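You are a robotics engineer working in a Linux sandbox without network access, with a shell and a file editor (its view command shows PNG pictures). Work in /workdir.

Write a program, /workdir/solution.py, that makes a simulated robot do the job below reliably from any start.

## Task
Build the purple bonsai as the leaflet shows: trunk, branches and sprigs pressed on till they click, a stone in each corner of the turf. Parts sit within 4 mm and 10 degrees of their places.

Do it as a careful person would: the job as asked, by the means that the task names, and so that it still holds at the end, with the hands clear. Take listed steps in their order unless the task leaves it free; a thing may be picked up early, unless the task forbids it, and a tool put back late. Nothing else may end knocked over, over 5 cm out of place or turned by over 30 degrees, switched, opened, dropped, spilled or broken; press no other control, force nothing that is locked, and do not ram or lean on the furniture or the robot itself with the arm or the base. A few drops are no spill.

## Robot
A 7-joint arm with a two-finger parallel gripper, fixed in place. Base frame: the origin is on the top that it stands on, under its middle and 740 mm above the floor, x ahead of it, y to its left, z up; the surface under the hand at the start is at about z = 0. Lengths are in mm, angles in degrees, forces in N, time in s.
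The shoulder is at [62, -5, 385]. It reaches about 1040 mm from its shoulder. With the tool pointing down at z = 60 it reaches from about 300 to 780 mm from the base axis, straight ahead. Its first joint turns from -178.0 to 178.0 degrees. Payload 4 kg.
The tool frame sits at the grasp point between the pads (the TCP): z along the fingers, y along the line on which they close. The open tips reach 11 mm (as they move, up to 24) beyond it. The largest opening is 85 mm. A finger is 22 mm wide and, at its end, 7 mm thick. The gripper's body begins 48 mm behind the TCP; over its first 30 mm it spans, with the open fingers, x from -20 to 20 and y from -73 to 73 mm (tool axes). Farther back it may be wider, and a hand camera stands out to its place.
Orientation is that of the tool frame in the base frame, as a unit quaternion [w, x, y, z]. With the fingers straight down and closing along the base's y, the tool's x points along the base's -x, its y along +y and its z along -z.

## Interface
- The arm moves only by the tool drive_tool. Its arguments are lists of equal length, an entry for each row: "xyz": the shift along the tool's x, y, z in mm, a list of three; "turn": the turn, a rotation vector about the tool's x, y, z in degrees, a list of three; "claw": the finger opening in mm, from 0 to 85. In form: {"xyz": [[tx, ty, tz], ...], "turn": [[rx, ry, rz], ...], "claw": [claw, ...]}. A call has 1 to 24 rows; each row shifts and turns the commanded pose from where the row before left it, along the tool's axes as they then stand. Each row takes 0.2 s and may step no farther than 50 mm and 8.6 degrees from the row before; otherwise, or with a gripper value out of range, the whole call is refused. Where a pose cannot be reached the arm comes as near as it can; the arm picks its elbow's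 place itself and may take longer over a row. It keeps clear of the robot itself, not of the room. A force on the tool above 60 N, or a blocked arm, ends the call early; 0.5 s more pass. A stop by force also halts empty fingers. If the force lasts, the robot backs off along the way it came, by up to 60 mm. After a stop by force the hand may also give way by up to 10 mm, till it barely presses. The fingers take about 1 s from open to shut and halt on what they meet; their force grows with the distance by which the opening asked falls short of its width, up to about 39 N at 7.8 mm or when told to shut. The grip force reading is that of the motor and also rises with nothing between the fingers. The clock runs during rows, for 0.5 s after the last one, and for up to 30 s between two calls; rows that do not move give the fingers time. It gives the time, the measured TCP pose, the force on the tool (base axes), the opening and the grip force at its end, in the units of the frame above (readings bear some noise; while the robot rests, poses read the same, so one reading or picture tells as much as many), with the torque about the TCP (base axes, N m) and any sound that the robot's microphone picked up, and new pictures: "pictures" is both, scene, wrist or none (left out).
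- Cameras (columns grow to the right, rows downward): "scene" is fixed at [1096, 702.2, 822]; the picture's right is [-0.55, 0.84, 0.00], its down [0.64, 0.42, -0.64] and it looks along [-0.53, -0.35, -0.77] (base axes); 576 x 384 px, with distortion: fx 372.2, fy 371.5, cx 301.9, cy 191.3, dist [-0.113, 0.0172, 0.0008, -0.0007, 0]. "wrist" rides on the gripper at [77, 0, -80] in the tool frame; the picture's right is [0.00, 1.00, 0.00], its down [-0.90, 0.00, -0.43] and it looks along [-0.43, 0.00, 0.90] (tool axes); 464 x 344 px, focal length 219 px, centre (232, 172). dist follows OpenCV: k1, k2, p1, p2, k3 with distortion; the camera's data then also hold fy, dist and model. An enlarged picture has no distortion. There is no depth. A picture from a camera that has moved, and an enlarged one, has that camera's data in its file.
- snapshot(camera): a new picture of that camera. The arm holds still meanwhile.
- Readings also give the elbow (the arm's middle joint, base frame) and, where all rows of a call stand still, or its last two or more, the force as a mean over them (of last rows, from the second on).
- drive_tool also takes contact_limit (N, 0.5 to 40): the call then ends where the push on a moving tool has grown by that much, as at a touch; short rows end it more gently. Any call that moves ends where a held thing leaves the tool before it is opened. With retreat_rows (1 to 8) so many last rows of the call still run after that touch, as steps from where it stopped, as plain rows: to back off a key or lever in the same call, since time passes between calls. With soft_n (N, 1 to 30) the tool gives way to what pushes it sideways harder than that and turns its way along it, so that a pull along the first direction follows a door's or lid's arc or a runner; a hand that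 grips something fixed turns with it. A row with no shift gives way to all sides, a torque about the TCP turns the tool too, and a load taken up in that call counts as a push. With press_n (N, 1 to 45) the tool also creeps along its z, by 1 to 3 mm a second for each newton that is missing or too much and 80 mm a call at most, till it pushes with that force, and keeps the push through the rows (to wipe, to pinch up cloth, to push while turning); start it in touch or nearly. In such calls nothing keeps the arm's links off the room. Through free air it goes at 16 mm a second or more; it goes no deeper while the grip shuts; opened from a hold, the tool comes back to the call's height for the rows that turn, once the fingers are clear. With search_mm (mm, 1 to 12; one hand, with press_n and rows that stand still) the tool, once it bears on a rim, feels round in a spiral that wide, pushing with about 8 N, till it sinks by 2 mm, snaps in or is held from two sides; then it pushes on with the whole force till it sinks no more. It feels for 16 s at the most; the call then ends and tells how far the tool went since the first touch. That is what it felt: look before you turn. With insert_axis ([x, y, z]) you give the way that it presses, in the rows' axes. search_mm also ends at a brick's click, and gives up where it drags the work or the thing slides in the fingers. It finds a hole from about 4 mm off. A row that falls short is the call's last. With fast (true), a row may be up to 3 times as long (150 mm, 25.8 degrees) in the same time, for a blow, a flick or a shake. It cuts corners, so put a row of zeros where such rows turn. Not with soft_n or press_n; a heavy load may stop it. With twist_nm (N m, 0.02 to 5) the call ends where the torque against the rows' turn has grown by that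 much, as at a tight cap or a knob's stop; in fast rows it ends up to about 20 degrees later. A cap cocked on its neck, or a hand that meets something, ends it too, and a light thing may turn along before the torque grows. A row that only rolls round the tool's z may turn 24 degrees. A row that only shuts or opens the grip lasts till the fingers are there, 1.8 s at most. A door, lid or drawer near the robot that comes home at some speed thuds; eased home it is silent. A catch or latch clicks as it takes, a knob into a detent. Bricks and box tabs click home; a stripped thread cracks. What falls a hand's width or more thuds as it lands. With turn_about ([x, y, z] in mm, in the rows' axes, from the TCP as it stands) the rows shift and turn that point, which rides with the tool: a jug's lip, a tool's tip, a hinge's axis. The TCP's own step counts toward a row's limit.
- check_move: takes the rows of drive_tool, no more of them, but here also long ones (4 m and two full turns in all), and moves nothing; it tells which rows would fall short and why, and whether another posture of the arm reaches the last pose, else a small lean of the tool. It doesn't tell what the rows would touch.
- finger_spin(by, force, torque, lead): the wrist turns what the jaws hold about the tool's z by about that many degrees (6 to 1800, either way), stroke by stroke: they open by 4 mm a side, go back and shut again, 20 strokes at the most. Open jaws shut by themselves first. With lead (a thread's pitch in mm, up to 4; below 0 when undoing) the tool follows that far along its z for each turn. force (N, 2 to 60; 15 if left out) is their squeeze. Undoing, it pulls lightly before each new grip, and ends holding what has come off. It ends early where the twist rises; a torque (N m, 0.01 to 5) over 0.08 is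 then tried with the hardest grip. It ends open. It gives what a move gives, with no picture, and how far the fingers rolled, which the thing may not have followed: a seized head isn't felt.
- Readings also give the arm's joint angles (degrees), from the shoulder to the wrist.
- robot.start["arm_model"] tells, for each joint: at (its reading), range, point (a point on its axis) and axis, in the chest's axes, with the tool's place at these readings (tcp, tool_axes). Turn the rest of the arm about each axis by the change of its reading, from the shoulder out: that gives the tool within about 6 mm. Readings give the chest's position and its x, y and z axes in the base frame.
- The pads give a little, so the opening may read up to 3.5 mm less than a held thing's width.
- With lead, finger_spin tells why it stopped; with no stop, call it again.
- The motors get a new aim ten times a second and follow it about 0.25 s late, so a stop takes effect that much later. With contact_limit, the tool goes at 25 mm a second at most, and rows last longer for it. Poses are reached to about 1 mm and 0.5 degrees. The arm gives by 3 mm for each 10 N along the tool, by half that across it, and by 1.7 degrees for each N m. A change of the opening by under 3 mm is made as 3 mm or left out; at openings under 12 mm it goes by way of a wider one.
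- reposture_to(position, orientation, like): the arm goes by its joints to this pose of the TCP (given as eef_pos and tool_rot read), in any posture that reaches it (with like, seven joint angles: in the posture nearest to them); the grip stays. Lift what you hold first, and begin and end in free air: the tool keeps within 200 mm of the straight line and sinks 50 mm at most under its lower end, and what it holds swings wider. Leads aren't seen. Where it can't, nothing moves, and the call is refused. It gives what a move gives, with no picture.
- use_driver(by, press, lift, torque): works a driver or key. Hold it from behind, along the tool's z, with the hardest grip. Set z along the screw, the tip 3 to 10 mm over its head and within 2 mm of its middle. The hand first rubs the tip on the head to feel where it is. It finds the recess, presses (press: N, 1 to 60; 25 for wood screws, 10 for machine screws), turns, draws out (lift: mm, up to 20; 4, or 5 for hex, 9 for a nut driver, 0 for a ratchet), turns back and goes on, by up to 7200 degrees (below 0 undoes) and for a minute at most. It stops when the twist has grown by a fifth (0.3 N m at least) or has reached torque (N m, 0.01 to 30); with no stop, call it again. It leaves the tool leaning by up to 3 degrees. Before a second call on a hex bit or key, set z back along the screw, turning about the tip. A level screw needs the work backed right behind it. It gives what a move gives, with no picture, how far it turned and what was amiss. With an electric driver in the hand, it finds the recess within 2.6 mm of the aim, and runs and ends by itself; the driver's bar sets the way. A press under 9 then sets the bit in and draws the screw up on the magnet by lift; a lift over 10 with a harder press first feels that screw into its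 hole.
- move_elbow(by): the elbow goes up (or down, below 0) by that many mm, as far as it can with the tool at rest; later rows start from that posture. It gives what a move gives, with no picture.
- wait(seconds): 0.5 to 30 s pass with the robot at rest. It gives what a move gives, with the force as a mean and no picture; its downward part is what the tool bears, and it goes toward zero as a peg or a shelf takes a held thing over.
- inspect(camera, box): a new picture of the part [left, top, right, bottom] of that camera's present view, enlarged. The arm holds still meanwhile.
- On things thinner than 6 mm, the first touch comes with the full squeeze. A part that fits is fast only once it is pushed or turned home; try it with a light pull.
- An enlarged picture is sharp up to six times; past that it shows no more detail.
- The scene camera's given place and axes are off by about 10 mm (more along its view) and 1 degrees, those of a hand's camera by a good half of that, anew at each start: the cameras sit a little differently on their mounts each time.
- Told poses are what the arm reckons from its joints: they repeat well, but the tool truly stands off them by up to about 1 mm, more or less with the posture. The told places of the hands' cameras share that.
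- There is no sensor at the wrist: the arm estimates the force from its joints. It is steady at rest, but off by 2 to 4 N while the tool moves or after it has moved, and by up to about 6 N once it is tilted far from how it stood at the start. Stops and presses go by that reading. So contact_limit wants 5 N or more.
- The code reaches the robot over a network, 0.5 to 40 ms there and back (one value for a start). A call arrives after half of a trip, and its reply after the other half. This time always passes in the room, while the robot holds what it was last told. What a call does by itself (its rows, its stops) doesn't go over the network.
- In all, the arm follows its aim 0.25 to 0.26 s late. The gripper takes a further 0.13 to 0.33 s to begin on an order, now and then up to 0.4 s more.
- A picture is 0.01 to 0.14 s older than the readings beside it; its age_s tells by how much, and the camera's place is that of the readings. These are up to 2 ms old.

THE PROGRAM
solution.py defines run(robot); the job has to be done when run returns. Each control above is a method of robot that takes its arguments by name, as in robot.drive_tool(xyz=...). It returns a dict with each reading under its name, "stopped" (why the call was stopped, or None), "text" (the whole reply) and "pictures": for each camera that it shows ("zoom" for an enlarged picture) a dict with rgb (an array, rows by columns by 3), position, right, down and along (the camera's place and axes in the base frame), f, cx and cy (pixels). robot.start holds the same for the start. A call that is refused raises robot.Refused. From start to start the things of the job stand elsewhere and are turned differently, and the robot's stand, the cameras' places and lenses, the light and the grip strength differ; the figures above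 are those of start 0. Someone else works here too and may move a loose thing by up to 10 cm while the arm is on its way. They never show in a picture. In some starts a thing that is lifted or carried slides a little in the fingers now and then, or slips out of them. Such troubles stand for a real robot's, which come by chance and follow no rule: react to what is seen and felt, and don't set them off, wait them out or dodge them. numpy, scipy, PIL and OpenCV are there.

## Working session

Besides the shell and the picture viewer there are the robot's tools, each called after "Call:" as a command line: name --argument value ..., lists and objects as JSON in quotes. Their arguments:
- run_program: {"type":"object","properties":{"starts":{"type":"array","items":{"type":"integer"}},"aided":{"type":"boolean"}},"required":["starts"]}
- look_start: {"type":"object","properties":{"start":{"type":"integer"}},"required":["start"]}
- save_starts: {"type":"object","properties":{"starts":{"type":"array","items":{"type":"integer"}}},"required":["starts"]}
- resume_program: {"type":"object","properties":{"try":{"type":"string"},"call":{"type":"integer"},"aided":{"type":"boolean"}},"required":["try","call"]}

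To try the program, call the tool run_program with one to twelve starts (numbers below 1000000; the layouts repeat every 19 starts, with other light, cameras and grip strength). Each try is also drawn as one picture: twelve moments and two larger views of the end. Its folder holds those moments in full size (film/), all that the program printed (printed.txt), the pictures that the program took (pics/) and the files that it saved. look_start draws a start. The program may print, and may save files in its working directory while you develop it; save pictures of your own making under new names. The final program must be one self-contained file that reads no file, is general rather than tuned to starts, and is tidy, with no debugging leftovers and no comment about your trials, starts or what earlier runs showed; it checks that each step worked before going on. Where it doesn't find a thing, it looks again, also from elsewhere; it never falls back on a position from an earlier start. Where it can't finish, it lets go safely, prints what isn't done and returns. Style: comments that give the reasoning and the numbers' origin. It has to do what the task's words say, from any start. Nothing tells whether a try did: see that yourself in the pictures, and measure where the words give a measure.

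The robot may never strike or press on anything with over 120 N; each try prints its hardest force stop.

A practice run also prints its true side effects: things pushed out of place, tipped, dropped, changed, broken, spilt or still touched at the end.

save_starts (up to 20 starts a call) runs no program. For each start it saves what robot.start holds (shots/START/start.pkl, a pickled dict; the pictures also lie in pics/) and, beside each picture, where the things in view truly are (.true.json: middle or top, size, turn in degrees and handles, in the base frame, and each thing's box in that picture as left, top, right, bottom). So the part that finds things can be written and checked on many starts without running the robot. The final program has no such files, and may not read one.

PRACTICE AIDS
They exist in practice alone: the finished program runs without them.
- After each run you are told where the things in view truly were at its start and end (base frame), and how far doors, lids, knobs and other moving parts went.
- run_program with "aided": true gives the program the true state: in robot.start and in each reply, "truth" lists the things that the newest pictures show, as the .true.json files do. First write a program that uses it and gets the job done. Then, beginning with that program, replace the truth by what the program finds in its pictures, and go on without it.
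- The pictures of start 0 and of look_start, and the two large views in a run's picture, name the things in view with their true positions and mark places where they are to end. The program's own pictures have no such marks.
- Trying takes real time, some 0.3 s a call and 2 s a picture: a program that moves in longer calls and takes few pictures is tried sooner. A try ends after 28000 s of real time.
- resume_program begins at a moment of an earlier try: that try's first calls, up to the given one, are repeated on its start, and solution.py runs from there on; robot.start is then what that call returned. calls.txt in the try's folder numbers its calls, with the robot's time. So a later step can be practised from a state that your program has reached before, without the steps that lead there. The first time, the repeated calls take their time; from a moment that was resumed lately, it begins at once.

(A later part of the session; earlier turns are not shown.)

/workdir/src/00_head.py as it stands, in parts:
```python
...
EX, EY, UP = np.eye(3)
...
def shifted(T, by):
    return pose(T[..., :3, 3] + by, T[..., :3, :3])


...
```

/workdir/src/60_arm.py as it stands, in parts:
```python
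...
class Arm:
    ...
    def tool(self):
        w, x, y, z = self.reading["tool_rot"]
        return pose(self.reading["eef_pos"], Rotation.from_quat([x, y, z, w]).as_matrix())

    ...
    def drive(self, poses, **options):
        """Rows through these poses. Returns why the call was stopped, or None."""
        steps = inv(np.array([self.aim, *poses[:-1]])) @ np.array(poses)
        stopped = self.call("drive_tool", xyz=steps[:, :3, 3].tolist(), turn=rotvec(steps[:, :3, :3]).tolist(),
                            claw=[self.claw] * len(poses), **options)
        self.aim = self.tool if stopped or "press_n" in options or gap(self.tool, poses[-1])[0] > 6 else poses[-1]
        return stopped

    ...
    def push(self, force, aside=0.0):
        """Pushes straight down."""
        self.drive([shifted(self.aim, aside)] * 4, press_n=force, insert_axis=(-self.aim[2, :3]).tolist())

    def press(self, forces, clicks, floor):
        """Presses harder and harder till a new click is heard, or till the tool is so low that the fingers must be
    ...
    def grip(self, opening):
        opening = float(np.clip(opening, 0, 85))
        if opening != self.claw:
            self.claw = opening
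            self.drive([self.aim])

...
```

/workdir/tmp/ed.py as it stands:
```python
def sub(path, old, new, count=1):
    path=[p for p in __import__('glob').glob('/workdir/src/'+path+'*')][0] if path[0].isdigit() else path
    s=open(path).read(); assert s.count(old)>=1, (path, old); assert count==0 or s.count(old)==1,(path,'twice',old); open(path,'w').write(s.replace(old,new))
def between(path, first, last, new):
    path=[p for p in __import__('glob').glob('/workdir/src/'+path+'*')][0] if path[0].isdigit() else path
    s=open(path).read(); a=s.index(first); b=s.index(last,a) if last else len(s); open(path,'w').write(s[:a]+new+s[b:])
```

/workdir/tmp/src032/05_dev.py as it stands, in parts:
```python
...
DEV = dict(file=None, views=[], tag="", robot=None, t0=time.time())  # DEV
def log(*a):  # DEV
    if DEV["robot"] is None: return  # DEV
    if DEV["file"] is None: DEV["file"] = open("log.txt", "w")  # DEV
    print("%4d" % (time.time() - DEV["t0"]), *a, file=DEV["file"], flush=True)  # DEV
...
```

```bash
cd /workdir && cat src/60_arm.py && wc -l src/*.py
```

```text
# ---------------------------------------------------------------- driving the arm

class Arm:
    """The robot's controls, with what has to be remembered between calls."""

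    def __init__(self, robot):
        self.robot, self.reading = robot, robot.start
        self.kin = Kinematics(robot.start)
        self.aim = self.tool  # rows count from the commanded pose, not from the measured one
        self.claw = 85.0
        self.mount = NOMINAL_MOUNT
        scene, self.wrist = (robot.start["pictures"][camera] for camera in ("scene", "wrist"))
        self.gains = dict(scene=colour_gains(scene["rgb"].reshape(-1, 3)), wrist=np.ones(3))  # table and wall are both of wood
        self.scene = View(dict(scene, gains=self.gains["scene"]), robot_body(self.kin, self.joints, self.opening), self.tool)
        self.settled, self.scene_is_calibrated = True, False
        self.clicks = 0  # how many snaps the microphone has heard

    @property
    def tool(self):
        w, x, y, z = self.reading["tool_rot"]
        return pose(self.reading["eef_pos"], Rotation.from_quat([x, y, z, w]).as_matrix())

    @property
    def joints(self):
        return np.array(self.reading["joint angles"], float)

    @property
    def opening(self):
        return float(self.reading["grip_width"])

    @property
    def force(self):
        return np.array(self.reading["ft_force"], float)

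    def call(self, control, **arguments):
        try:
            self.reading = getattr(self.robot, control)(**arguments)
        except self.robot.Refused as refusal:
            raise NoWay(f"{control} was refused: {refusal}") from None
        self.settled = False
        DEV["cpu"] = time.process_time()  # DEV
        self.listen(self.reading)
        log(control, {k: v for k, v in arguments.items() if k not in ("xyz", "turn", "claw", "like", "orientation", "position")}, "->", brief(self.reading))  # DEV
        return self.reading["stopped"]

    def listen(self, reply):
        heard = [line for line in reply["text"].splitlines() if line.startswith("heard")]
        self.clicks += sum(line.count("snap") + line.count("click") for line in heard)

    def drive(self, poses, **options):
        """Rows through these poses. Returns why the call was stopped, or None."""
        steps = inv(np.array([self.aim, *poses[:-1]])) @ np.array(poses)
        stopped = self.call("drive_tool", xyz=steps[:, :3, 3].tolist(), turn=rotvec(steps[:, :3, :3]).tolist(),
                            claw=[self.claw] * len(poses), **options)
        self.aim = self.tool if stopped or "press_n" in options or gap(self.tool, poses[-1])[0] > 6 else poses[-1]
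        return stopped

    def line(self, target, step=25.0, **options):
        """Straight to a pose, ending with a still row in which the arm catches up."""
        distance, angle = gap(self.aim, target)
        count = int(np.clip(np.ceil(max(distance / step, angle / 6)), 1, 23))
        return self.drive([between(self.aim, target, k / count) for k in range(1, count + 1)] + [target], **options)

    def glide(self, target, step=25.0):
        """A straight move that should meet nothing."""
        stopped = self.line(target, step)
        if stopped or gap(self.tool, target)[0] > 6:
            raise Trouble(f"a straight move fell short ({stopped})")
        self.settled = True

    def push(self, force, aside=0.0):
        """Pushes straight down."""
        self.drive([shifted(self.aim, aside)] * 4, press_n=force, insert_axis=(-self.aim[2, :3]).tolist())

    def press(self, forces, clicks, floor):
        """Presses harder and harder till a new click is heard, or till the tool is so low that the fingers must be
        sliding (which it returns), and takes the load off again. The arm gives 1.5 to 3 mm for each 10 N, and not
        straight: a third of a push goes sideways and would cock the part, so it makes way for that."""
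        before, given = self.force, np.zeros(3)
        for force in forces:
            if self.clicks == clicks and self.tool[2, 3] > floor:
                aside = 0.13 * (self.force - before) * [1, 1, 0]
                self.push(force, aside)
                given += aside
                log("pressed", force, "%.1f" % (self.tool[2, 3] - floor), given)  # DEV
        sunk = self.tool[2, 3] <= floor
        for share in (0.6, 0.4, 0, 0):
            if self.force[2] > 6:
                self.drive([shifted(self.aim, 0.17 * self.force[2] * UP - share * given)] * 2)
        return sunk

    def grip(self, opening):
        opening = float(np.clip(opening, 0, 85))
        if opening != self.claw:
            self.claw = opening
            self.drive([self.aim])

    def rest(self):
        if not self.settled:
            self.call("wait", seconds=0.5)
            self.settled = True

    def follow(self, route):
        """Goes through postures in short hops. On a long one the robot may choose a way of its own, which takes no
        account of the room."""
        for goal in route:
            start = self.joints
            hops = int(max(np.abs(goal - start) @ JOINT_WEIGHT / 70, np.abs(goal - start).max() / 45)) + 1
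            for share in np.arange(1, hops + 1) / hops:
                self.hop(start + share * (goal - start))
        if gap(self.tool, self.aim)[0] > 10:
            self.aim = self.tool
            raise Trouble("the arm did not arrive")

    def hop(self, q, splits=2):
        target = self.kin.forward(q)
        x, y, z, w = Rotation.from_matrix(target[:3, :3]).as_quat().tolist()
        t0, q0 = self.reading["t"] + time.process_time() - DEV.get("cpu", 0), self.joints  # DEV
        try:
            stopped = self.call("reposture_to", position=target[:3, 3].tolist(), orientation=[w, x, y, z], like=q.tolist())
        except NoWay:  # as a rule, only because the wrist passes through its straight posture
            log("   REFUSED hop", q0, q)  # DEV
            if splits == 0:
                raise
            self.hop((self.joints + q) / 2, splits - 1)
            return self.hop(q, splits - 1)
        log("   dq", (self.joints - q).round(), "dt %.1f" % (self.reading["t"] - t0), q0.round(), q.round())  # DEV
        self.aim = target
        if stopped or gap(self.tool, target)[0] > 40:  # stretched out, it ends up to 20 mm off with nothing in its way
            self.aim = self.tool
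            raise Trouble(f"the arm was stopped on its way ({stopped or 'it met something'})")

    def camera(self):
        """The hand camera as it stands, without a new picture."""
        return View(self.wrist, hand_body(self.opening), self.tool, self.mount)

    def look(self, at=None, radius=None, camera="wrist"):
        """A new picture: the whole view, or enlarged to show a ball of this radius round a point."""
        self.rest()
        whole = self.camera() if camera == "wrist" else self.scene
        if at is None or not whole.shows(at):
            reply = self.robot.snapshot(camera=camera)
        else:
            middle, depth = whole.project(at)
            share = np.clip(2 * radius * whole.focal[1] / depth / whole.size[1], 1 / 6, 1)
            corner = np.clip(middle - share * whole.size / 2, 0, (1 - share) * whole.size)
            reply = self.robot.inspect(camera=camera, box=[*corner.tolist(), *(corner + share * whole.size).tolist()])
        self.listen(reply)
        self.reading = dict(self.reading, t=reply.get("t", self.reading["t"])); DEV["cpu"] = time.process_time()  # DEV
        picture = dict(reply["pictures"].get("zoom") or reply["pictures"][camera], gains=self.gains[camera])
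        DEV["truth"] = reply.get("truth")  # DEV
        if camera == "wrist":
            view = View(picture, hand_body(self.opening), self.tool, self.mount)
        else:
            view = View(picture, robot_body(self.kin, self.joints, self.opening), self.tool)
            view.pose = self.scene.pose
        keep(view, picture, self)  # DEV
        return view


   102 src/00_head.py
    25 src/05_dev.py
    93 src/10_kin.py
   390 src/20_vision.py
    68 src/30_hand.py
    52 src/39_limbs.py
   274 src/40_parts.py
   196 src/50_plan.py
   160 src/60_arm.py
   104 src/70_find.py
   291 src/72_find_parts.py
   285 src/80_bench.py
   360 src/85_hold.py
   316 src/90_job.py
  2716 total
```

```bash
cd /workdir && cat src/90_job.py
```

```text
# ---------------------------------------------------------------- building

FAULTS = (Trouble, ValueError, IndexError)  # the latter two come from fits that find nothing to go by
PATIENCE = 30  # how many mishaps are put right before the job is given up


class Guess:
    """The odds of where a held part's home truly is, from where the cameras put it. They err most along the hand
    camera's line of sight. Touches narrow it down: a peg slides in from 1 mm off, from 2.5 mm off it still gets
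    2.2 mm deep into the socket's mouth, and from 7.5 mm off a pin misses a stem altogether."""

    AXIS = np.arange(-11, 11.1, 0.5)
    HOMES = block(AXIS, AXIS, AXIS).reshape(-1, len(AXIS), 3)  # places x heights

    def __init__(self, depth, sight, along, across):
        self.flat = depth + 0.8  # the height over home at which the part's flat end is felt to bear on the peg
        spread = along ** 2 * np.outer(sight, sight) + np.diag([across, across, 1.2]) ** 2
        self.odds = (1 + np.sum(self.HOMES @ np.linalg.inv(spread) * self.HOMES, -1) / 6) ** -4.5

    def best(self):
        """The place that is most worth trying."""
        off = cdist(self.HOMES[:, 0], self.HOMES[:, 0])
        k = np.argmax((np.exp(-off ** 2) + 0.1 * (off < 2.5) - 0.3 * (off > 7.5)) @ self.odds.sum(1))
        return np.average(self.HOMES[k], 0, self.odds[off[k] < 1.5].sum(0))

    def stuck_at(self, place):
        off = norm(self.HOMES[..., :2] - place[:2])
        height = self.HOMES[..., 2] + self.flat - 2.2 * np.exp(-(off / 2.6) ** 8)
        self.odds *= (np.exp(-0.5 * ((place[2] - height) / 0.5) ** 2) * (off < 8.3) + 0.03) * (1 - 0.85 * np.exp(-off ** 4))

    def missed_at(self, place):
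        self.odds *= (norm(self.HOMES[..., :2] - place[:2]) > 6.8) + 0.01


class Job(Handler):
    mishaps = 0

    def line_up(self, step, place):
        """Brings the held part 8 mm over its peg and measures both: the hand camera sees finely across its line of
        sight, the scene camera makes up for the rest. Returns the tool pose at which the part is home,
        and a guess at its error."""
        arm, held, height = self.arm, self.held, step.depth + 8
        arm.glide(shifted(self.planter.pose @ place @ inv(held.pose), height * UP), 8)
        DEV["tag"] = "lineup"  # DEV
        radius = {SPRIG: 30, STONE: 70}.get(step.kind, 60)
        views = [arm.look(apply(self.planter.pose @ place, [0, 0, height]), radius, camera) for camera in ("wrist", "scene")]
        before = held.pose  # DEV
        save("lineup%d" % views[0].number, dict(held=held.pose, pivot=held.pivot, planter=self.planter.pose, place=place, step=step.name, built=[(s.name, s.measured) for s in self.built], opening=arm.opening, truth=DEV.get("truth")))  # DEV
        target, doubt = self.measure_mates(place, views, radius)
        log("line up: held", (held.pose - before)[:3, 3], rotvec(held.pose[:3, :3] @ before[:3, :3].T), "match %.2f" % held.match, held.seen_in, "target", ((target.pose - self.planter.pose) @ place)[:3, 3], "match %.2f" % target.match, target.seen_in, "doubt", doubt, "pic", views[0].number); note_truth(held, arm.tool)  # DEV
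        sight = unit(arm.tool[:3, :3] @ (held.pose - arm.mount)[:3, 3])
        return (target.pose if target.match > 0.3 else self.planter.pose) @ place @ inv(held.pose), Guess(step.depth, sight, *doubt)

    def measure_mates(self, place, views, radius):
        """Fits the held part and the tree: first as a whole, then only round the place, as each joint has some play.
        Returns the tree, and how far the two may be off along and across the hand camera's line of sight."""
        held, (wrist, scene) = self.held, views
        target = self.assembly((2, 2, 0.7, 0.2, 0.2, 0.7), place[:3, 3])

        def register(play, focus, reaches):
            """Lays the scene camera's picture on the tree as the hand camera has it. Returns whether they agree."""
            view, tree = scene.behind([held]), Body(target.shape, target.pose, pivot=target.pivot)
            view.play, tree.focus = play * SCENE_PLAY, focus
            fit([tree], [view], reaches)
            scene.pose, scene.play = view.fitted, SCENE_PLAY / 2
            log("   registered %.2f" % tree.match, tree.seen); DEV.setdefault("reg", []).append((tree.match, tree.seen))  # DEV
            return tree.match > 0.3 or tree.seen < 100

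        fit_across([target], wrist.behind([held]), (5, 3, 2, 1.2))
        self.planter_in_doubt = not register(2, np.inf, (6, 4, 2.5, 1.5, 1))
        target.play, target.focus, held.play = 0.6 * target.play, radius, hold_play(held.kind)
        if held.kind is not SPRIG:
            fit([held, target], views, (6, 5, 4, 3, 2, 1.2, 0.8, 0.6))
            return target, (3, 1.5)
        fit_across([held, target], wrist, (6, 5, 4, 3, 2, 1.2, 0.8, 0.6))
        register(1, 40, (3, 2, 1.2, 0.8, 0.6))
        shift = None if self.planter_in_doubt else find_stem(scene, held, wrist.pose[:3, 3])
        if shift is not None:
            target.pose = shifted(target.pose, -shift)
        return target, (3.5 if shift is None else 1.5, 0.6 if target.match > 0.3 and min(*held.seen_in, *target.seen_in) > 18 else 1.5)

    def touch_down(self, step, at):
        """Lowers the held part till it meets something, and sees whether a light push takes it on. Returns the tool's
        pose at the touch."""
        arm = self.arm
        arm.aim = arm.tool
        arm.glide(shifted(at, (step.depth + 3.5) * UP), 3)
        heights = np.r_[step.depth + np.arange(2, -4, -1), np.arange(step.depth - 5, -6, -2)]
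        arm.drive([shifted(at, height * UP) for height in heights], contact_limit=6)
        touch = arm.tool
        log("touch at", (arm.tool - at)[:3, 3])  # DEV
        for force in (7, 11):  # it may only have met the socket's chamfer; while it sinks, it is on its way
            if (arm.tool - at)[2, 3] > step.depth / 3 and arm.opening > 2.5 and (force == 7 or (touch - arm.tool)[2, 3] > 1.2):
                arm.push(force)
                log("pushed to", (arm.tool - at)[:3, 3])  # DEV
        return touch

    def enter(self, step, home, guess, wary):
        """Gets the held part onto its peg and, if the grip allows, presses it home. Returns whether it may be let go.
        While it bears on the peg's end, it is lifted and tried a little aside: rubbing would drag the planter or tip
        the part. A sprig that is all the way down and stands a full push with no click is on the twig beside its pin."""
        arm, clicks, sprig = self.arm, self.arm.clicks, step.kind is SPRIG
        for _ in range(10):
            aside = guess.best()
            log("aimed", aside)  # DEV
            at = shifted(home, aside)
            touch = self.touch_down(step, at)
            if arm.clicks == clicks and not self.holding():
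                raise Trouble(f"the {step.kind.name} has slipped out of the fingers")
            height, slid = (arm.tool - at)[2, 3], False
            on = arm.clicks > clicks or -4 < height < 0.55 * step.depth and (not sprig or norm(aside[:2]) < 2 or self.sits(step))
            if on and (sprig or off_axis(inv(self.held.pose)) < 16.5):  # as by the trunk's stem; from farther out a press would tilt it
                slid = arm.press((9, 13, 17, 22, 28), clicks, min(arm.tool[2, 3] - 3.5, at[2, 3] - 2.5))
            step.fast = arm.clicks > clicks
            if step.fast or on and (not sprig or slid or height > 1.5):
                return step.fast or not (sprig and wary) and self.sits(step)
            (guess.stuck_at if height > 0.55 * step.depth else guess.missed_at)((touch - home)[:3, 3])
            arm.line(shifted(arm.aim, max(step.depth + 5 - height, 5) * UP), 4)
        return False

    def sits(self, step):
        """Whether the held part, which has not clicked, is on its peg. The hand sinks just as far if a branch tips in
        the fingers, or if a sprig slides down beside its pin and leaves the green bare."""
        DEV["tag"] = "sits"  # DEV
        arm, held, seat = self.arm, self.held, self.planter.pose @ step.seat
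        if step.kind is SPRIG:
            pin = apply(seat, np.outer((5, 7, 9), UP))
            shown = [arm.look(pin[1], 30, camera).probe("green", pin, 2.5).mean() for camera in ("wrist", "scene")]
            log("pin shows", shown)  # DEV
            return max(shown) < 0.2
        found = find_in_hand(held, arm.look(apply(arm.tool, held.middle), held.kind.reach + 12), arm.opening)
        log("sits", found, "%.1f %.1f" % gap(arm.tool @ held.pose, seat))  # DEV
        return not found or np.all(np.less(gap(arm.tool @ held.pose, seat), (step.depth - 3, 12)))

    def approach(self, step, costs):
        """Carries the held part over its place, and returns which of the step's ways it is to be left in."""
        self.watch_planter()
        for _ in range(2):  # a part that has slid in the fingers on the way wants another pose of the hand
            before = self.held.pose
            way = self.bring(self.planter.pose @ step.seat @ step.ways, costs, step.kind is SPRIG)
            self.measure_held(rough=step.kind is SPRIG)  # it was seen after the pick, and touch can make up for a little
            if np.all(np.less(gap(before, self.held.pose), (4, 6))):
                break
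        return step.ways[way]

    def put(self, step):
        """Leaves the held part in its place. If a sprig will not go on, the hand comes from another side, where the
        cameras err otherwise."""
        arm, costs = self.arm, 2 * step.ways[:, 2, 3]
        for tries in range(3):
            way = self.approach(step, costs)
            home, guess = self.line_up(step, step.seat @ way)
            if step.kind is STONE:
                arm.aim = arm.tool
                arm.line(shifted(home, -0.8 * UP), 2, contact_limit=10)  # let go in the air, it spins
                log("stone left at", (arm.tool - home)[:3, 3], way[2, 3])  # DEV
                break
            if self.enter(step, home, guess, wary=tries == 0):
                break
            arm.line(shifted(arm.aim, (home[2, 3] + LIFT - arm.aim[2, 3]) * UP), 4)
            self.measure_held(rough=step.kind is SPRIG)
            costs = costs + 5 * short_of(angle_between(step.ways[:, :3, 0], way[:3, 0]), 60)
        else:
            raise Trouble(f"the {step.name} does not go on")
        self.let_go()
        self.built.append(step)

    def press_from_above(self, step):
        """The pads slide on a smooth part from about 20 N on. Fingertips that stand on it need no friction."""
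        arm, presses, clicks = self.arm, step.kind.presses, self.arm.clicks
        width, obstacles = presses["width"][0], self.obstacles()
        opening = width + 8 * (width > 0)
        tools = shifted(self.planter.pose @ step.seat @ presses["tool"], 5 * UP)
        cost, q = rate_grips(self.kin, obstacles, tools, np.full(len(tools), opening), 0, arm.joints, 0)
        cost += presses["cost"]
        log("presses", np.sort(cost)[:4], np.argmin(cost))  # DEV
        arm.grip(opening)
        k = self.travel(q, tools @ pose([0, 0, -BACK_OFF]), cost, obstacles)
        if k is None:
            raise Trouble(f"the {step.name} cannot be reached from above")
        arm.glide(tools[k] @ pose([0, 0, -15]), 12)
        arm.line(tools[k], 3, contact_limit=10)
        if width:  # shut any sooner or any farther, the fingers would ride up on a limb and tilt it
            arm.grip(width + 3)
            arm.push(8)
            arm.grip(width - 1 if width > 12 else 0)
        arm.press((8, 14, 20, 27, 35, 45), clicks, arm.tool[2, 3] - 12)
        step.fast = arm.clicks > clicks
        arm.grip(opening)
        arm.line(arm.aim @ pose([0, 0, -BACK_OFF]), 18)  # briskly: after a hard push the arm's aim may still lie 10 mm too deep

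    def check(self, step, limits=(3, 5)):
        """Measures a part against the planter: a stone to see that it is in its place, a trunk or a branch because
        its turn matters for the parts that go on it. What is not there counts as loose again. Of the 4 mm and
        10 degrees that are allowed, the limits keep some for the error of measuring."""
        DEV["tag"] = "after"  # DEV
        kind, views = step.kind, []
        middle = apply(self.planter.pose @ step.seat, kind.middle)
        for count in range(4):
            self.vantage(middle, 250, views, (88, 70, 55) if kind is not SPRIG else (55, 42, 30), steep=kind is STONE and not views)
            views.append(self.arm.look(middle, kind.reach + 55))
            if count:
                part = Part(kind, self.planter.pose @ step.seat, (3, 3, 0.3, 0.5, 0.5, 8) if kind is STONE else (0.6, 0.6, 0.6, 0.7, 0.7, 2))
                self.built.remove(step)
                part.pivot, base = np.zeros(3), self.assembly((2, 2, 0.3, 0.05, 0.05, 1))
                self.built.append(step)
                fit([part, base], views, (6, 4, 3, 2, 1.2, 0.8, 0.6))
                seen = inv(base.pose) @ part.pose
                log("check", (seen - step.seat)[:3, 3], rotvec(seen[:3, :3] @ step.seat[:3, :3].T), "match %.2f %.2f" % (part.match, base.match), "base", (base.pose - self.planter.pose)[:3, 3]); note_truth(part)  # DEV
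                if base.match < 0.3:
                    self.follow_planter(views)
                elif part.match > 0.35:
                    break
        if part.match > 0.2 and np.all(np.less(gap(seen, step.seat), limits if kind is STONE else (3.2, 6.5))):
            step.measured = step.seat if kind is STONE else seen
            if kind in BLACK_KINDS and base.match > 0.45:
                self.planter.pose = base.pose
                self.tune_scene()
        elif kind is STONE or not step.fast:
            self.built.remove(step)
            self.loose.append(part)
            raise Trouble(f"the {step.name} is not in its place")

    def review(self):
        """Looks over the whole tree: a falling part may have moved a stone, or the hand may have brushed a sprig off."""
        DEV["tag"] = "review"  # DEV
        views = self.look_round(apply(self.planter.pose, [0, 0, 200]), 330, 170, 3, (55, 42, 30))
        self.follow_planter(views)
        for step, part in list(zip(self.built, self.tree())):
            if step.kind is SPRIG:
                log("review", step.name, "%.2f" % presence(part, views))  # DEV
            if step.kind is STONE or step.kind is SPRIG and presence(part, views) < 0.3:
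                self.attempt(self.check, step, (3.8, 8.5), tries=1)

    def fit_on(self, step):
        """Does what is left to do of a step."""
        if step not in self.built:
            if self.stock_in_doubt or len(self.loose) + len(self.built) < min(self.counted, PART_COUNT):
                self.survey()
            self.fetch(step)
            dump(self, "held%d" % len(self.built))  # DEV
            self.put(step)
        if not step.fast:
            dump(self, "set%d" % len(self.built))  # DEV
            self.press_from_above(step)
        if step.kind is not SPRIG or not step.fast:
            self.check(step)
        if not step.fast:
            raise Trouble(f"the {step.name} does not click")

    def attempt(self, action, *arguments, tries=6):
        """Tries an action till it works, putting right what goes wrong in between."""
        for _ in range(tries):
            try:
                self.recover()
                return action(*arguments)
            except FAULTS as trouble:
                log("TROUBLE", trouble); isinstance(trouble, Trouble) or log(traceback.format_exc())  # DEV
                self.surveyed and dump(self, "trouble%d" % self.mishaps)  # DEV
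                self.mishaps += 1
                if self.mishaps >= PATIENCE:
                    raise

    def left(self, steps):
        return [step for step in steps if not (step in self.built and step.fast)]

    def build(self, steps):
        """A step that will not work is tried again in the next round, when the table is clearer."""
        if RESUME: self.attempt = lambda *a, f=self.attempt, **k: delattr(self, "attempt")  # DEV
        self.attempt(lambda: self.survey(self.calibrate()), tries=3)
        if not self.counted:
            raise Trouble("the parts are not to be found")
        dump(self, "bench")  # DEV
        for _ in range(3):
            for step in self.left(steps):
                if steps.index(step) > STOP: return  # DEV
                if steps.index(step) in SKIP: continue  # DEV
                if step.mate is None or not self.left([step.mate]):
                    log("=====", step.name)  # DEV
                    self.attempt(self.fit_on, step)
                    dump(self, "done%d" % steps.index(step))  # DEV
            self.attempt(self.review, tries=2)
            if SKIP: return  # DEV
            if not self.left(steps):
                return

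    def leave(self):
        """Empties the hand and takes it well away from the tree."""
        try:
            if self.holding():
                self.lay_down()
            self.held = None
            self.vantage(apply(self.planter.pose, [0, 0, 150]), 400)
        except FAULTS:
            if self.holding():  # set it down right here
                self.arm.line(shifted(self.arm.aim, -self.arm.aim[2, 3] * UP), contact_limit=5)
                self.let_go()


def run(robot):
    DEV["robot"] = robot; DEV["start"] = robot.start  # DEV
    if RESUME: robot = Resumed(robot)  # DEV
    steps, job = leaflet_steps(), Job(robot)
    if RESUME: job = load(robot.real, RESUME, steps)  # DEV
    HOOK(job, steps)  # DEV
    try:
        job.build(steps)
    except FAULTS as trouble:
        print("Stopped:", trouble)
    except Exception as e: print(repr(e)); log(traceback.format_exc())  # DEV
    save("views", DEV["views"])  # DEV
    if job.surveyed:
        job.leave()
    left = [step.name for step in job.left(steps)]
    print(len(left), "left,", job.mishaps, "mishaps"); return  # DEV
    print("Not done: " + ", ".join(left) if left else "The bonsai is built.")
```

```bash
cd /workdir/tmp && cat > e1.py <<'EOF'
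from ed import *
between('60', '    def press(self, forces, clicks, floor):', '    def grip(self, opening):', '''    def press(self, forces, clicks, floor):
        """Presses harder and harder till a new click is heard, or till the tool is so low that the fingers must be
        sliding (which it returns), and takes the load off again. Under load the arm does not give straight: a third
        of a push goes sideways and would cock the part, so it makes way for that."""
        before, given = self.force, np.zeros(3)
        for force in forces:
            if self.clicks == clicks and self.tool[2, 3] > floor:
                aside = GIVE * (self.force - before) * [1, 1, 0]
                self.push(force, aside)
                given += aside
                log("pressed", force, "%.1f" % (self.tool[2, 3] - floor), given)  # DEV
        sunk = self.tool[2, 3] <= floor
        for _ in range(4):
            if self.force[2] > 6:
                self.drive([shifted(self.aim, GIVE * self.force[2] * UP - 0.6 * given)] * 2)
                self.aim, given = self.tool, 0.4 * given
        return sunk

''')
sub('60', '''class Arm:
''', '''GIVE = 0.33  # mm for each N: the least that arm, pads and part give together, so making way by this never overshoots


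class Arm:
''')
EOF
python e1.py && cd .. && cat src/85_hold.py
```

```text
# ---------------------------------------------------------------- taking, holding and laying down

EASE = 5  # how much wider than a part the fingers open to leave it


class Step:
    """One part's place on the planter or on its mate, and how far the peg or pin there goes into it."""

    def __init__(self, name, kind, place, depth=0.0, mate=None):
        self.name, self.kind, self.place, self.depth, self.mate = name, kind, place, depth, mate
        self.measured = None  # where the part is seen to sit: the pegs leave it about 3 degrees of play
        self.fast = kind is STONE  # whether it needs no more pressing
        # The ways to leave it there: a sprig is round, and the rim may keep the fingers from setting a stone quite down.
        # A stone is a little lopsided, and turns back by about 2 degrees as it settles.
        self.ways = level_poses([0, 0, 0], 15 if kind is SPRIG else 360)
        if kind is STONE:
            self.ways = pose(np.outer(np.arange(9), UP), rot(2 * UP))

    @property
    def seat(self):
        """The part's pose in the planter's frame."""
        if self.measured is not None:
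            return self.measured
        return self.place if self.mate is None else self.mate.seat @ self.place


def leaflet_steps():
    """In the leaflet's order. Within one of its pictures the lower pins come first, while the hand has room there."""
    trunk = Step("trunk", TRUNK, TRUNK_SEAT, 17.4)
    branches = {colour: Step(BRANCHES[colour].name, BRANCHES[colour], pose(top, rot(azimuth * UP)), PEG_LENGTH, trunk)
                for colour, (top, azimuth) in STUBS.items()}
    steps = [*(Step(f"stone {k + 1}", STONE, place) for k, place in enumerate(STONE_PLACES)), trunk, *branches.values()]
    for mates in ((trunk, branches["blue"]), [branches["red"]], [branches["yellow"]]):
        sprigs = [Step(f"sprig {k + 1} on the {mate.name}", SPRIG, pose(pin), PIN_LENGTH, mate)
                  for mate in mates for k, pin in enumerate(mate.kind.pins)]
        steps += sorted(sprigs, key=lambda step: step.seat[2, 3])
    return steps


class Handler(Bench):
    def rate(self, poses, grips, obstacles, spare, least=1.2, way=UP):
        """Costs and postures (poses x grips) of the hand at a part that stands at one of these poses."""
        tools = np.reshape(poses, (-1, 1, 4, 4)) @ grips["tool"]
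        widths = np.broadcast_to(grips["width"], tools.shape[:2])
        cost, q = rate_grips(self.kin, obstacles, tools.reshape(-1, 4, 4), widths.ravel(), spare, self.arm.joints, least, way)
        return cost.reshape(tools.shape[:2]), q.reshape(*tools.shape[:2], 7)

    def blindness(self, tools, q, seat, obstacles):
        """What it costs that the cameras cannot watch a sprig go on: the tree may hide the pin from the hand camera,
        the robot may hide it from the scene camera, or both may look the same way."""
        pin, scene = apply(seat, 6 * UP), self.arm.scene.pose[:3, 3]
        sights = unit(apply(shifted(tools, 20 * UP), self.arm.mount[:3, 3]) - pin)
        hidden = short_of(obstacles.ball_gap(pin + sights[:, None] * np.arange(20, 110, 8)[:, None], 0), 6)
        beam = Obstacles(obstacles.blocks[:1], chain_balls([(*pin, 0), (*scene, 0)], 10))
        blocked = short_of(np.minimum(beam.hand_gap(tools, 42), beam.arm_gap(self.kin, q)), 12)
        return 3 * np.minimum(hidden, 1) + 2 * np.minimum(blocked + short_of(angle_between(sights, scene - pin), 70), 1)

    def seat_costs(self, step, without):
        """For each firm grip, the cost of putting the part in its place with it."""
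        grips, stone, obstacles = step.kind.grips, step.kind is STONE, self.obstacles(without)
        seat = self.planter.pose @ step.seat @ (step.ways[-1] if stone else np.eye(4))
        (cost,), (q,) = self.rate(seat, grips, obstacles, EASE)
        if step.kind is SPRIG:  # grips that differ only by a turn about the stem serve alike
            cost += 0.5 * self.blindness(seat @ grips["tool"], q, seat, obstacles)
            family = np.unique(grips["tool"][:, 2].round(2) + 0.0, axis=0, return_inverse=True)[1].ravel()
            cost = np.array([cost[family == k].min() for k in range(family.max() + 1)])[family]
        return cost + grips["cost"]

    def way_out(self, part):
        """The direction in which to lift a part: straight up, unless something overhangs it."""
        ways, obstacles = np.vstack([UP, *(heading(np.arange(0, 360, 45.0), e) for e in (60, 35))]), self.obstacles(part)
        room = np.min([obstacles.load_gap(shifted(part.pose, far * ways), part.kind.balls) for far in (12, 25, LIFT)], 0)
        return UP if part.on_peg else ways[np.argmin(short_of(room, 4) - ways[:, 2])]

    def pick_costs(self, part, grips):
        """Grips like those that have failed on the part cost more."""
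        cost, q = self.rate(part.pose, grips, self.obstacles(part), part.kind.spare, 0 if part.kind is STONE else 1.2, self.way_out(part))
        cost[0] += part.on_peg * np.maximum(off_axis(grips["tool"]) - 10, 0) / 4  # pinched far from its socket, it tends to jam
        for tool in part.tried:
            cost[0] += 4 * (norm(grips["tool"][:, :3, 3] - tool[:3, 3]) < 12) * (angle_between(grips["tool"][:, :3, 1], tool[:3, 1]) < 20)
        return cost[0], q[0]

    def spread_out(self, kind, rests, obstacles, count, propped=False):
        """These ways for a part to lie, turned every way on the places of the bare table that have the most room
        round them and are in easy reach, and what each costs for being near the table's edge. A branch may also be
        propped up all round the boards."""
        places = apply(self.table, block(np.arange(-540, 541, 20), np.arange(100, 500, 20), [0]))
        room = cKDTree(obstacles.balls[obstacles.balls[:, 2] < 250, :2]).query(places[:, :2])[0]
        merit = np.minimum(room, 130) - 0.3 * np.maximum(np.abs(norm(places[:, :2] - self.kin.shoulder[:2]) - 560) - 120, 0)
        merit -= 60 * short_of(self.to_edge(places), 180)
        merit[obstacles.block_gap((places + 12 * UP)[:, None]) < 10] = -np.inf
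        spots = np.array(distinct(pose(places[np.argsort(-merit)]), count, 55, 0))
        rests = (level_poses(spots[:, :3, 3], 30)[:, None] @ rests).reshape(-1, 4, 4)
        if kind in BRANCHES.values() and propped:
            for board in self.boards:
                edge = loop_balls(rounded(*(board.kind.core[-1, :2] - 18), 1, 0), 0, 45)[:, :3]
                rests = np.vstack([rests, board.pose @ level_poses(edge, 30) @ kind.propped])
            rests = rests[self.to_edge(rests[:, :3, 3]) > 70]
        rests = rests[obstacles.load_gap(shifted(rests, 9 * UP), kind.balls) > 6]
        return rests, 5 * short_of(self.to_edge(apply(rests, kind.middle)), 180)

    def locate(self, part):
        """Looks at a part from two sides, or more if its outline is not clear, and farther round if it is not there."""
        DEV["tag"] = "locate"  # DEV
        kind, views, new = part.kind, [], None
        for elevations in ((88, 70, 55, 42), (88, 70, 55, 42), (55, 42, 30), (70, 55, 42)):
            self.vantage(part.middle, 230, views, elevations, steep=kind is STONE and not views)
            views.append(self.arm.look(part.middle, kind.reach + 55))
            if len(views) > 1:
                found = [p for p in self.take_stock(views, part.middle, kind.reach + 40, {SPRIG, STONE, kind}) if p.kind is kind]
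                new = min(found, key=lambda p: norm(p.middle - part.middle), default=None) or self.confirm(part, views)
                if new is not None:
                    fit([new], new.views, (5, 3, 2, 1.2, 0.8, 0.6))
                    log("located match %.2f" % new.match, new.seen); note_truth(new)  # DEV
                    if new.match > 0.45 and new.seen > 15:
                        break
                elif len(views) > 2:
                    break
        self.loose = [other for other in self.loose if other is not part or other is new]
        if new is None:
            self.search(part.middle, kind.reach + 115)
            raise Trouble(f"the {kind.name} is not where it was")
        new.tried = part.tried if norm(new.middle - part.middle) < 6 else []
        new.failures = part.failures
        return new

    def confirm(self, part, views):
        """The finders expect things to lie on something level. One that sits askew on the tree is only fitted anew."""
        part.views = self.screened(views, pot=False)
        fit([part], part.views, (6, 4, 3, 2, 1.2, 0.8))
        if part.match > 0.4 and part.seen > 15 or part.kind is SPRIG and presence(part, part.views) > 0.5:
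            self.loose += [] if part in self.loose else [part]
            return part

    def search(self, middle, radius):
        DEV["tag"] = "search"  # DEV
        self.take_stock(self.look_round(middle, 350, radius + 15, 3), middle, radius, ALL_KINDS)

    def plan_detour(self, part, seat_cost):
        """The ways to take a part and lay it down so that it can be taken better: grips, costs, postures,
        and the rests with their onward costs."""
        kind, obstacles = part.kind, self.obstacles(part)
        # A sprig is round, so once it is held it counts as pinched along its y.
        finals = some_best(np.where((kind is not SPRIG) | (np.abs(kind.grips["tool"][:, 1, 1]) > 0.99), seat_cost, np.inf), 80)
        grips = {key: np.concatenate([kind.grips[key], column]) for key, column in loose_grips(self.kin, obstacles, part).items()}
        cost, q = self.pick_costs(part, grips)
        cost += grips["cost"]
        picks = some_best(cost, 60)
        if not len(picks) or not len(finals):
            raise Trouble(f"the {kind.name} is out of reach")
        grips, cost, q = subset(grips, picks), cost[picks], q[picks]
        held = dict(grips, tool=pose(axes=axis_turns(UP, (kind is SPRIG) * (90 - azimuth_of(grips["tool"][:, :3, 1])))) @ grips["tool"])
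        for spots in (6, 35):
            rests, risk = self.spread_out(kind, kind.rests, obstacles, spots, part.failures < 4)
            total = self.rate(rests, held, obstacles, EASE)[0] + cost
            useful = some_best(total.min(1) + risk, 300)
            rests, total = rests[useful], total[useful]
            lying = pose(rests[:, :3, 3], frame_zy(rests[:, :3, 2], np.cross(UP, rests[:, :3, 2]))) if kind is SPRIG else rests
            onward = (self.rate(lying, subset(kind.grips, finals), obstacles, kind.spare)[0] + seat_cost[finals]).min(1)
            # A poor rest may still lead to a better one, the more likely the nearer it is.
            onward = np.minimum(onward, 20 + norm(rests[:, :3, 3] - self.kin.shoulder) / 100) + risk[useful]
            total = (total + onward[:, None]).min(0, initial=np.inf)
            if total.min() < 16:
                break
        DEV["held"] = held  # DEV
        return grips, total, q, rests, onward

    def choose(self, step):
        """The loose part that is easiest to bring to this step's place, and what each grip costs there."""
        kind = step.kind
        parts = [part for part in self.loose if part.kind is kind]
        if not parts:
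            self.stock_in_doubt = True
            raise Trouble(f"no {kind.name} is to be found")
        parts = [part for part in parts if self.in_planter(part.middle) and part.failures < 3][:1] or parts  # those are in the way
        seat_cost = self.seat_costs(step, parts[0] if len(parts) == 1 else None)
        costs = [self.pick_costs(part, kind.grips)[0] for part in parts]
        ranks = [min((cost + seat_cost).min(), cost.min() + 20, 35) + 4 * part.failures ** 2 for cost, part in zip(costs, parts)]
        log("ranks", np.array(ranks))  # DEV
        return parts[np.argmin(ranks)], seat_cost

    def fetch(self, step):
        """Takes a part for this step, if need be by way of laying it down otherwise. Returns when it is held ready."""
        kind = step.kind
        for _ in range(4):
            part, seat_cost = self.choose(step)
            part = self.locate(part)
            part.failures += 1  # this counts against it for as long as it is not in its place
            cost, q = self.pick_costs(part, kind.grips)
            log("pick", np.isfinite(cost).sum(), "seat", np.isfinite(seat_cost).sum(), "both", np.isfinite(cost + seat_cost).sum(), "best %.1f" % (cost + seat_cost).min())  # DEV
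            direct = cost + seat_cost
            if direct.min() > 9:
                grips, detour, detour_q, rests, onward = self.plan_detour(part, seat_cost)
                log("detour %.1f" % detour.min(initial=99), len(detour), len(rests))  # DEV
                if detour.min(initial=np.inf) + 3 < direct.min():
                    self.pick(part, grips, detour, detour_q, rough=kind is SPRIG)  # its crown may hide its stem
                    self.lay_down(rests, onward)
                    continue
            return self.pick(part, kind.grips, direct, q)
        raise Trouble(f"the {kind.name} does not come to lie in a useful way")

    def grasp(self, part, grips, cost, q):
        """Shuts the fingers on a loose part with the cheapest grip that the arm can get to."""
        arm, kind = self.arm, part.kind
        arm.grip(grips["width"][np.argmin(cost)] + kind.spare)
        k = self.travel(q, part.pose @ grips["tool"] @ pose([0, 0, -BACK_OFF]), cost, self.obstacles())
        if k is None:
            raise Trouble(f"the {kind.name} is out of reach")
        grip, width = grips["tool"][k], grips["width"][k]
        arm.grip(width + kind.spare)
        part.tried = part.tried + [grip]
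        log("grip", k, "cost %.1f" % cost[k], "width", width, "z in part", grip[:3, 2], "at", grip[:3, 3], "z", (part.pose @ grip)[:3, 2])  # DEV
        DEV["tag"] = "before"  # DEV
        view = self.screened([arm.look(part.middle, kind.reach + 12)], pot=part.middle[2] < TURF)
        before = part.pose  # DEV
        if presence(part, view) < 0.3:
            raise Trouble(f"the {kind.name} has been moved")
        fit([part], part.views + view, (5, 3, 2, 1.2, 0.8, 0.6))
        log("sharpened %.1f %.1f" % gap(before, part.pose), "match %.2f" % part.match, part.seen); note_truth(part)  # DEV
        at = part.pose @ grip
        at = shifted(at, max(2.0 - apply(at, hand_corners(width))[:, 2].min(), 0) * UP)
        arm.glide(at @ pose([0, 0, -38]), 15)
        if not arm.line(at, 5, contact_limit=7) or gap(arm.tool, at)[0] < 2.5:
            arm.grip(0)
            arm.rest()
            # The pads read up to 3.5 mm under a part's width, limbs are knotty, a crown gives and a stone may turn.
            if max(width - (14 if kind in (SPRIG, STONE) else 7), 3) < arm.opening < width + 7:
                self.loose.remove(part)
                self.held = Part(kind, inv(arm.tool) @ part.pose, hold_play(kind))
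                self.held.held, self.held.width, self.held.failures = True, width, part.failures
                return
        arm.grip(width + kind.spare)
        arm.line(arm.aim @ pose([0, 0, -BACK_OFF]), 12)
        raise Trouble(f"the fingers did not get round the {kind.name}")

    def width_held(self):
        """In steps of 3 mm, so that the few shapes of the hand can be kept. A crown springs back from the squeeze by
        nearly a third, to 42 mm or more."""
        opening = self.arm.opening
        if self.held.kind is SPRIG and opening > 20:
            opening = max(opening, min(1.25 * opening, 48), self.held.width, 42)
        return 3 * np.ceil(opening / 3)

    def pick(self, part, grips, cost, q, rough=False):
        arm = self.arm
        self.grasp(part, grips, cost, q)
        at = arm.aim
        if part.on_peg and off_axis(inv(self.held.pose)) > 14:  # rocked about its socket, it does not jam and take the board along
            for heights in np.arange(0, 16, 0.4).reshape(2, -1):
                arm.drive([nudged(at, np.r_[h * UP, 2.5 * heading(110 * h)], apply(part.pose, [0, 0, 6])) for h in heights])
        try:
            if arm.line(shifted(at, LIFT * self.way_out(part)), 5, contact_limit=25) and self.holding():
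                raise Trouble(f"the {part.kind.name} does not come free")
            self.measure_held(rough)
        except Trouble:
            if self.holding():  # what is badly held is not carried about
                arm.line(at, 3, contact_limit=8)
                self.let_go()
                self.loose.append(part)
            raise

    def holding(self):
        """Fingers that are told to shut end at 0 if nothing is between them."""
        self.arm.rest()
        return self.held is not None and self.arm.opening > 2.5

    def measure_held(self, rough=False):
        """Finds out how the part sits in the fingers now. If a rough idea will do, it need not be seen."""
        arm, held = self.arm, self.held
        if not self.holding():
            raise Trouble(f"the {held.kind.name} has slipped out of the fingers")
        DEV["tag"] = "held"  # DEV
        view = arm.look(apply(arm.tool, held.middle), held.kind.reach + 12)
        before = held.pose  # DEV
        found = find_in_hand(held, view, arm.opening)
        held.width = self.width_held()
        log("in hand", (held.pose - before)[:3, 3], rotvec(held.pose[:3, :3] @ before[:3, :3].T), "match %.2f" % held.match, held.seen); note_truth(held, arm.tool)  # DEV
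        if not found and not rough:
            raise Trouble(f"the {held.kind.name} is not to be made out in the fingers")

    def bring(self, goals, extra=0.0, watched=False):
        """Carries the held part over the best of these goals, and returns its number."""
        held, obstacles = self.held, self.obstacles()
        tools = goals.reshape(-1, 4, 4) @ inv(held.pose)
        cost, q = rate_grips(self.kin, obstacles, tools, np.full(len(tools), held.width), EASE, self.arm.joints, -2)
        cost += extra + (self.blindness(tools, q, goals[0], obstacles) if watched else 0)
        len(cost) and log("bring", np.sort(cost)[:4], np.argmin(cost), watched and self.blindness(tools, q, goals[0], obstacles)[np.argmin(cost)])  # DEV
        k = self.travel(q, shifted(tools, LIFT * UP), cost, obstacles)
        if k is None:
            raise NoWay(f"no way to carry the {held.kind.name} there")
        return k

    def let_go(self):
        """Opens, backs off and shuts again, to feel whether the part has stayed behind."""
        arm, held = self.arm, self.held
        arm.grip(max(arm.opening, held.width - 3 * (held.kind is not SPRIG)) + EASE)
        arm.line(arm.aim @ pose([0, 0, -BACK_OFF]), 10)
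        arm.grip(0)
        if self.holding():
            held.width += 6
            raise Trouble(f"the {held.kind.name} has stayed in the fingers")
        self.held = None
        arm.grip(30)

    def bring_to_rest(self, rests, onward):
        """Carries the held part over one of these poses, or else over another in which it lies still. Failing that,
        it is to be set down as it hangs in the fingers. Returns the pose."""
        kind = self.held.kind
        hanging = pose(axes=self.arm.tool[:3, :3] @ self.held.pose[:3, :3])
        balls = placed_balls(hanging, kind.balls)
        hanging = shifted(hanging, -np.r_[apply(hanging, kind.middle)[:2], np.min(balls[:, 2] - balls[:, 3])])
        for spots in (6, 35):
            (steady, risk), (askew, more) = (self.spread_out(kind, some, self.obstacles(), spots) for some in (kind.rests, hanging[None]))
            goals = np.array([*rests, *steady, *askew])
            with suppress(NoWay):
                return goals[self.bring(goals, np.r_[onward, 40 + risk, 46 + more])]
        raise Trouble(f"no room to lay the {kind.name} down")

    def lay_down(self, rests=(), onward=()):
        arm, held = self.arm, self.held
        rest = self.bring_to_rest(rests, onward)
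        at = rest @ inv(held.pose)
        for _ in range(3):  # the force reading jumps as the arm sets off, and may stop it in mid air
            if not arm.line(shifted(at, -2 * UP), 3, contact_limit=6) or (arm.tool - at)[2, 3] < 3 or not self.holding():
                break
        if not self.holding():
            raise Trouble(f"the {held.kind.name} has slipped out of the fingers")
        log("laid down at", (arm.tool - at)[:3, 3], rest[:3, 3], rest[:3, 2], "tilt %.0f" % angle_between(rest[:3, 2], UP))  # DEV
        part = Part(held.kind, arm.tool @ held.pose)
        part.failures = held.failures
        self.let_go()
        self.loose.append(part)

    def recover(self):
        """After a mishap: lays down what is still held, or looks for what has dropped."""
        if self.holding():
            self.arm.line(shifted(self.arm.tool, 25 * UP), 4, contact_limit=15)  # it may still be on a peg
            self.lay_down()
        elif self.held is not None:
            fallen, self.held = apply(self.arm.tool, self.held.middle), None
            self.arm.grip(30)
            self.search(fallen * [1, 1, 0] + 25 * UP, 200)


def off_axis(tools):
    """How far from the socket's axis grips (in the part's frame) pinch it."""
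    return norm(apply(tools, [0, 0, 15])[..., :2])


def subset(grips, rows):
    return {key: column[rows] for key, column in grips.items()}


def some_best(cost, count):
    """Indices of finite costs: the best, and an even spread of the rest for variety."""
    order = np.argsort(cost)[:np.isfinite(cost).sum()]
    rest = order[count // 2:]
    return np.r_[order[:count // 2], rest[::max(2 * len(rest) // count, 1)]].astype(int)
```

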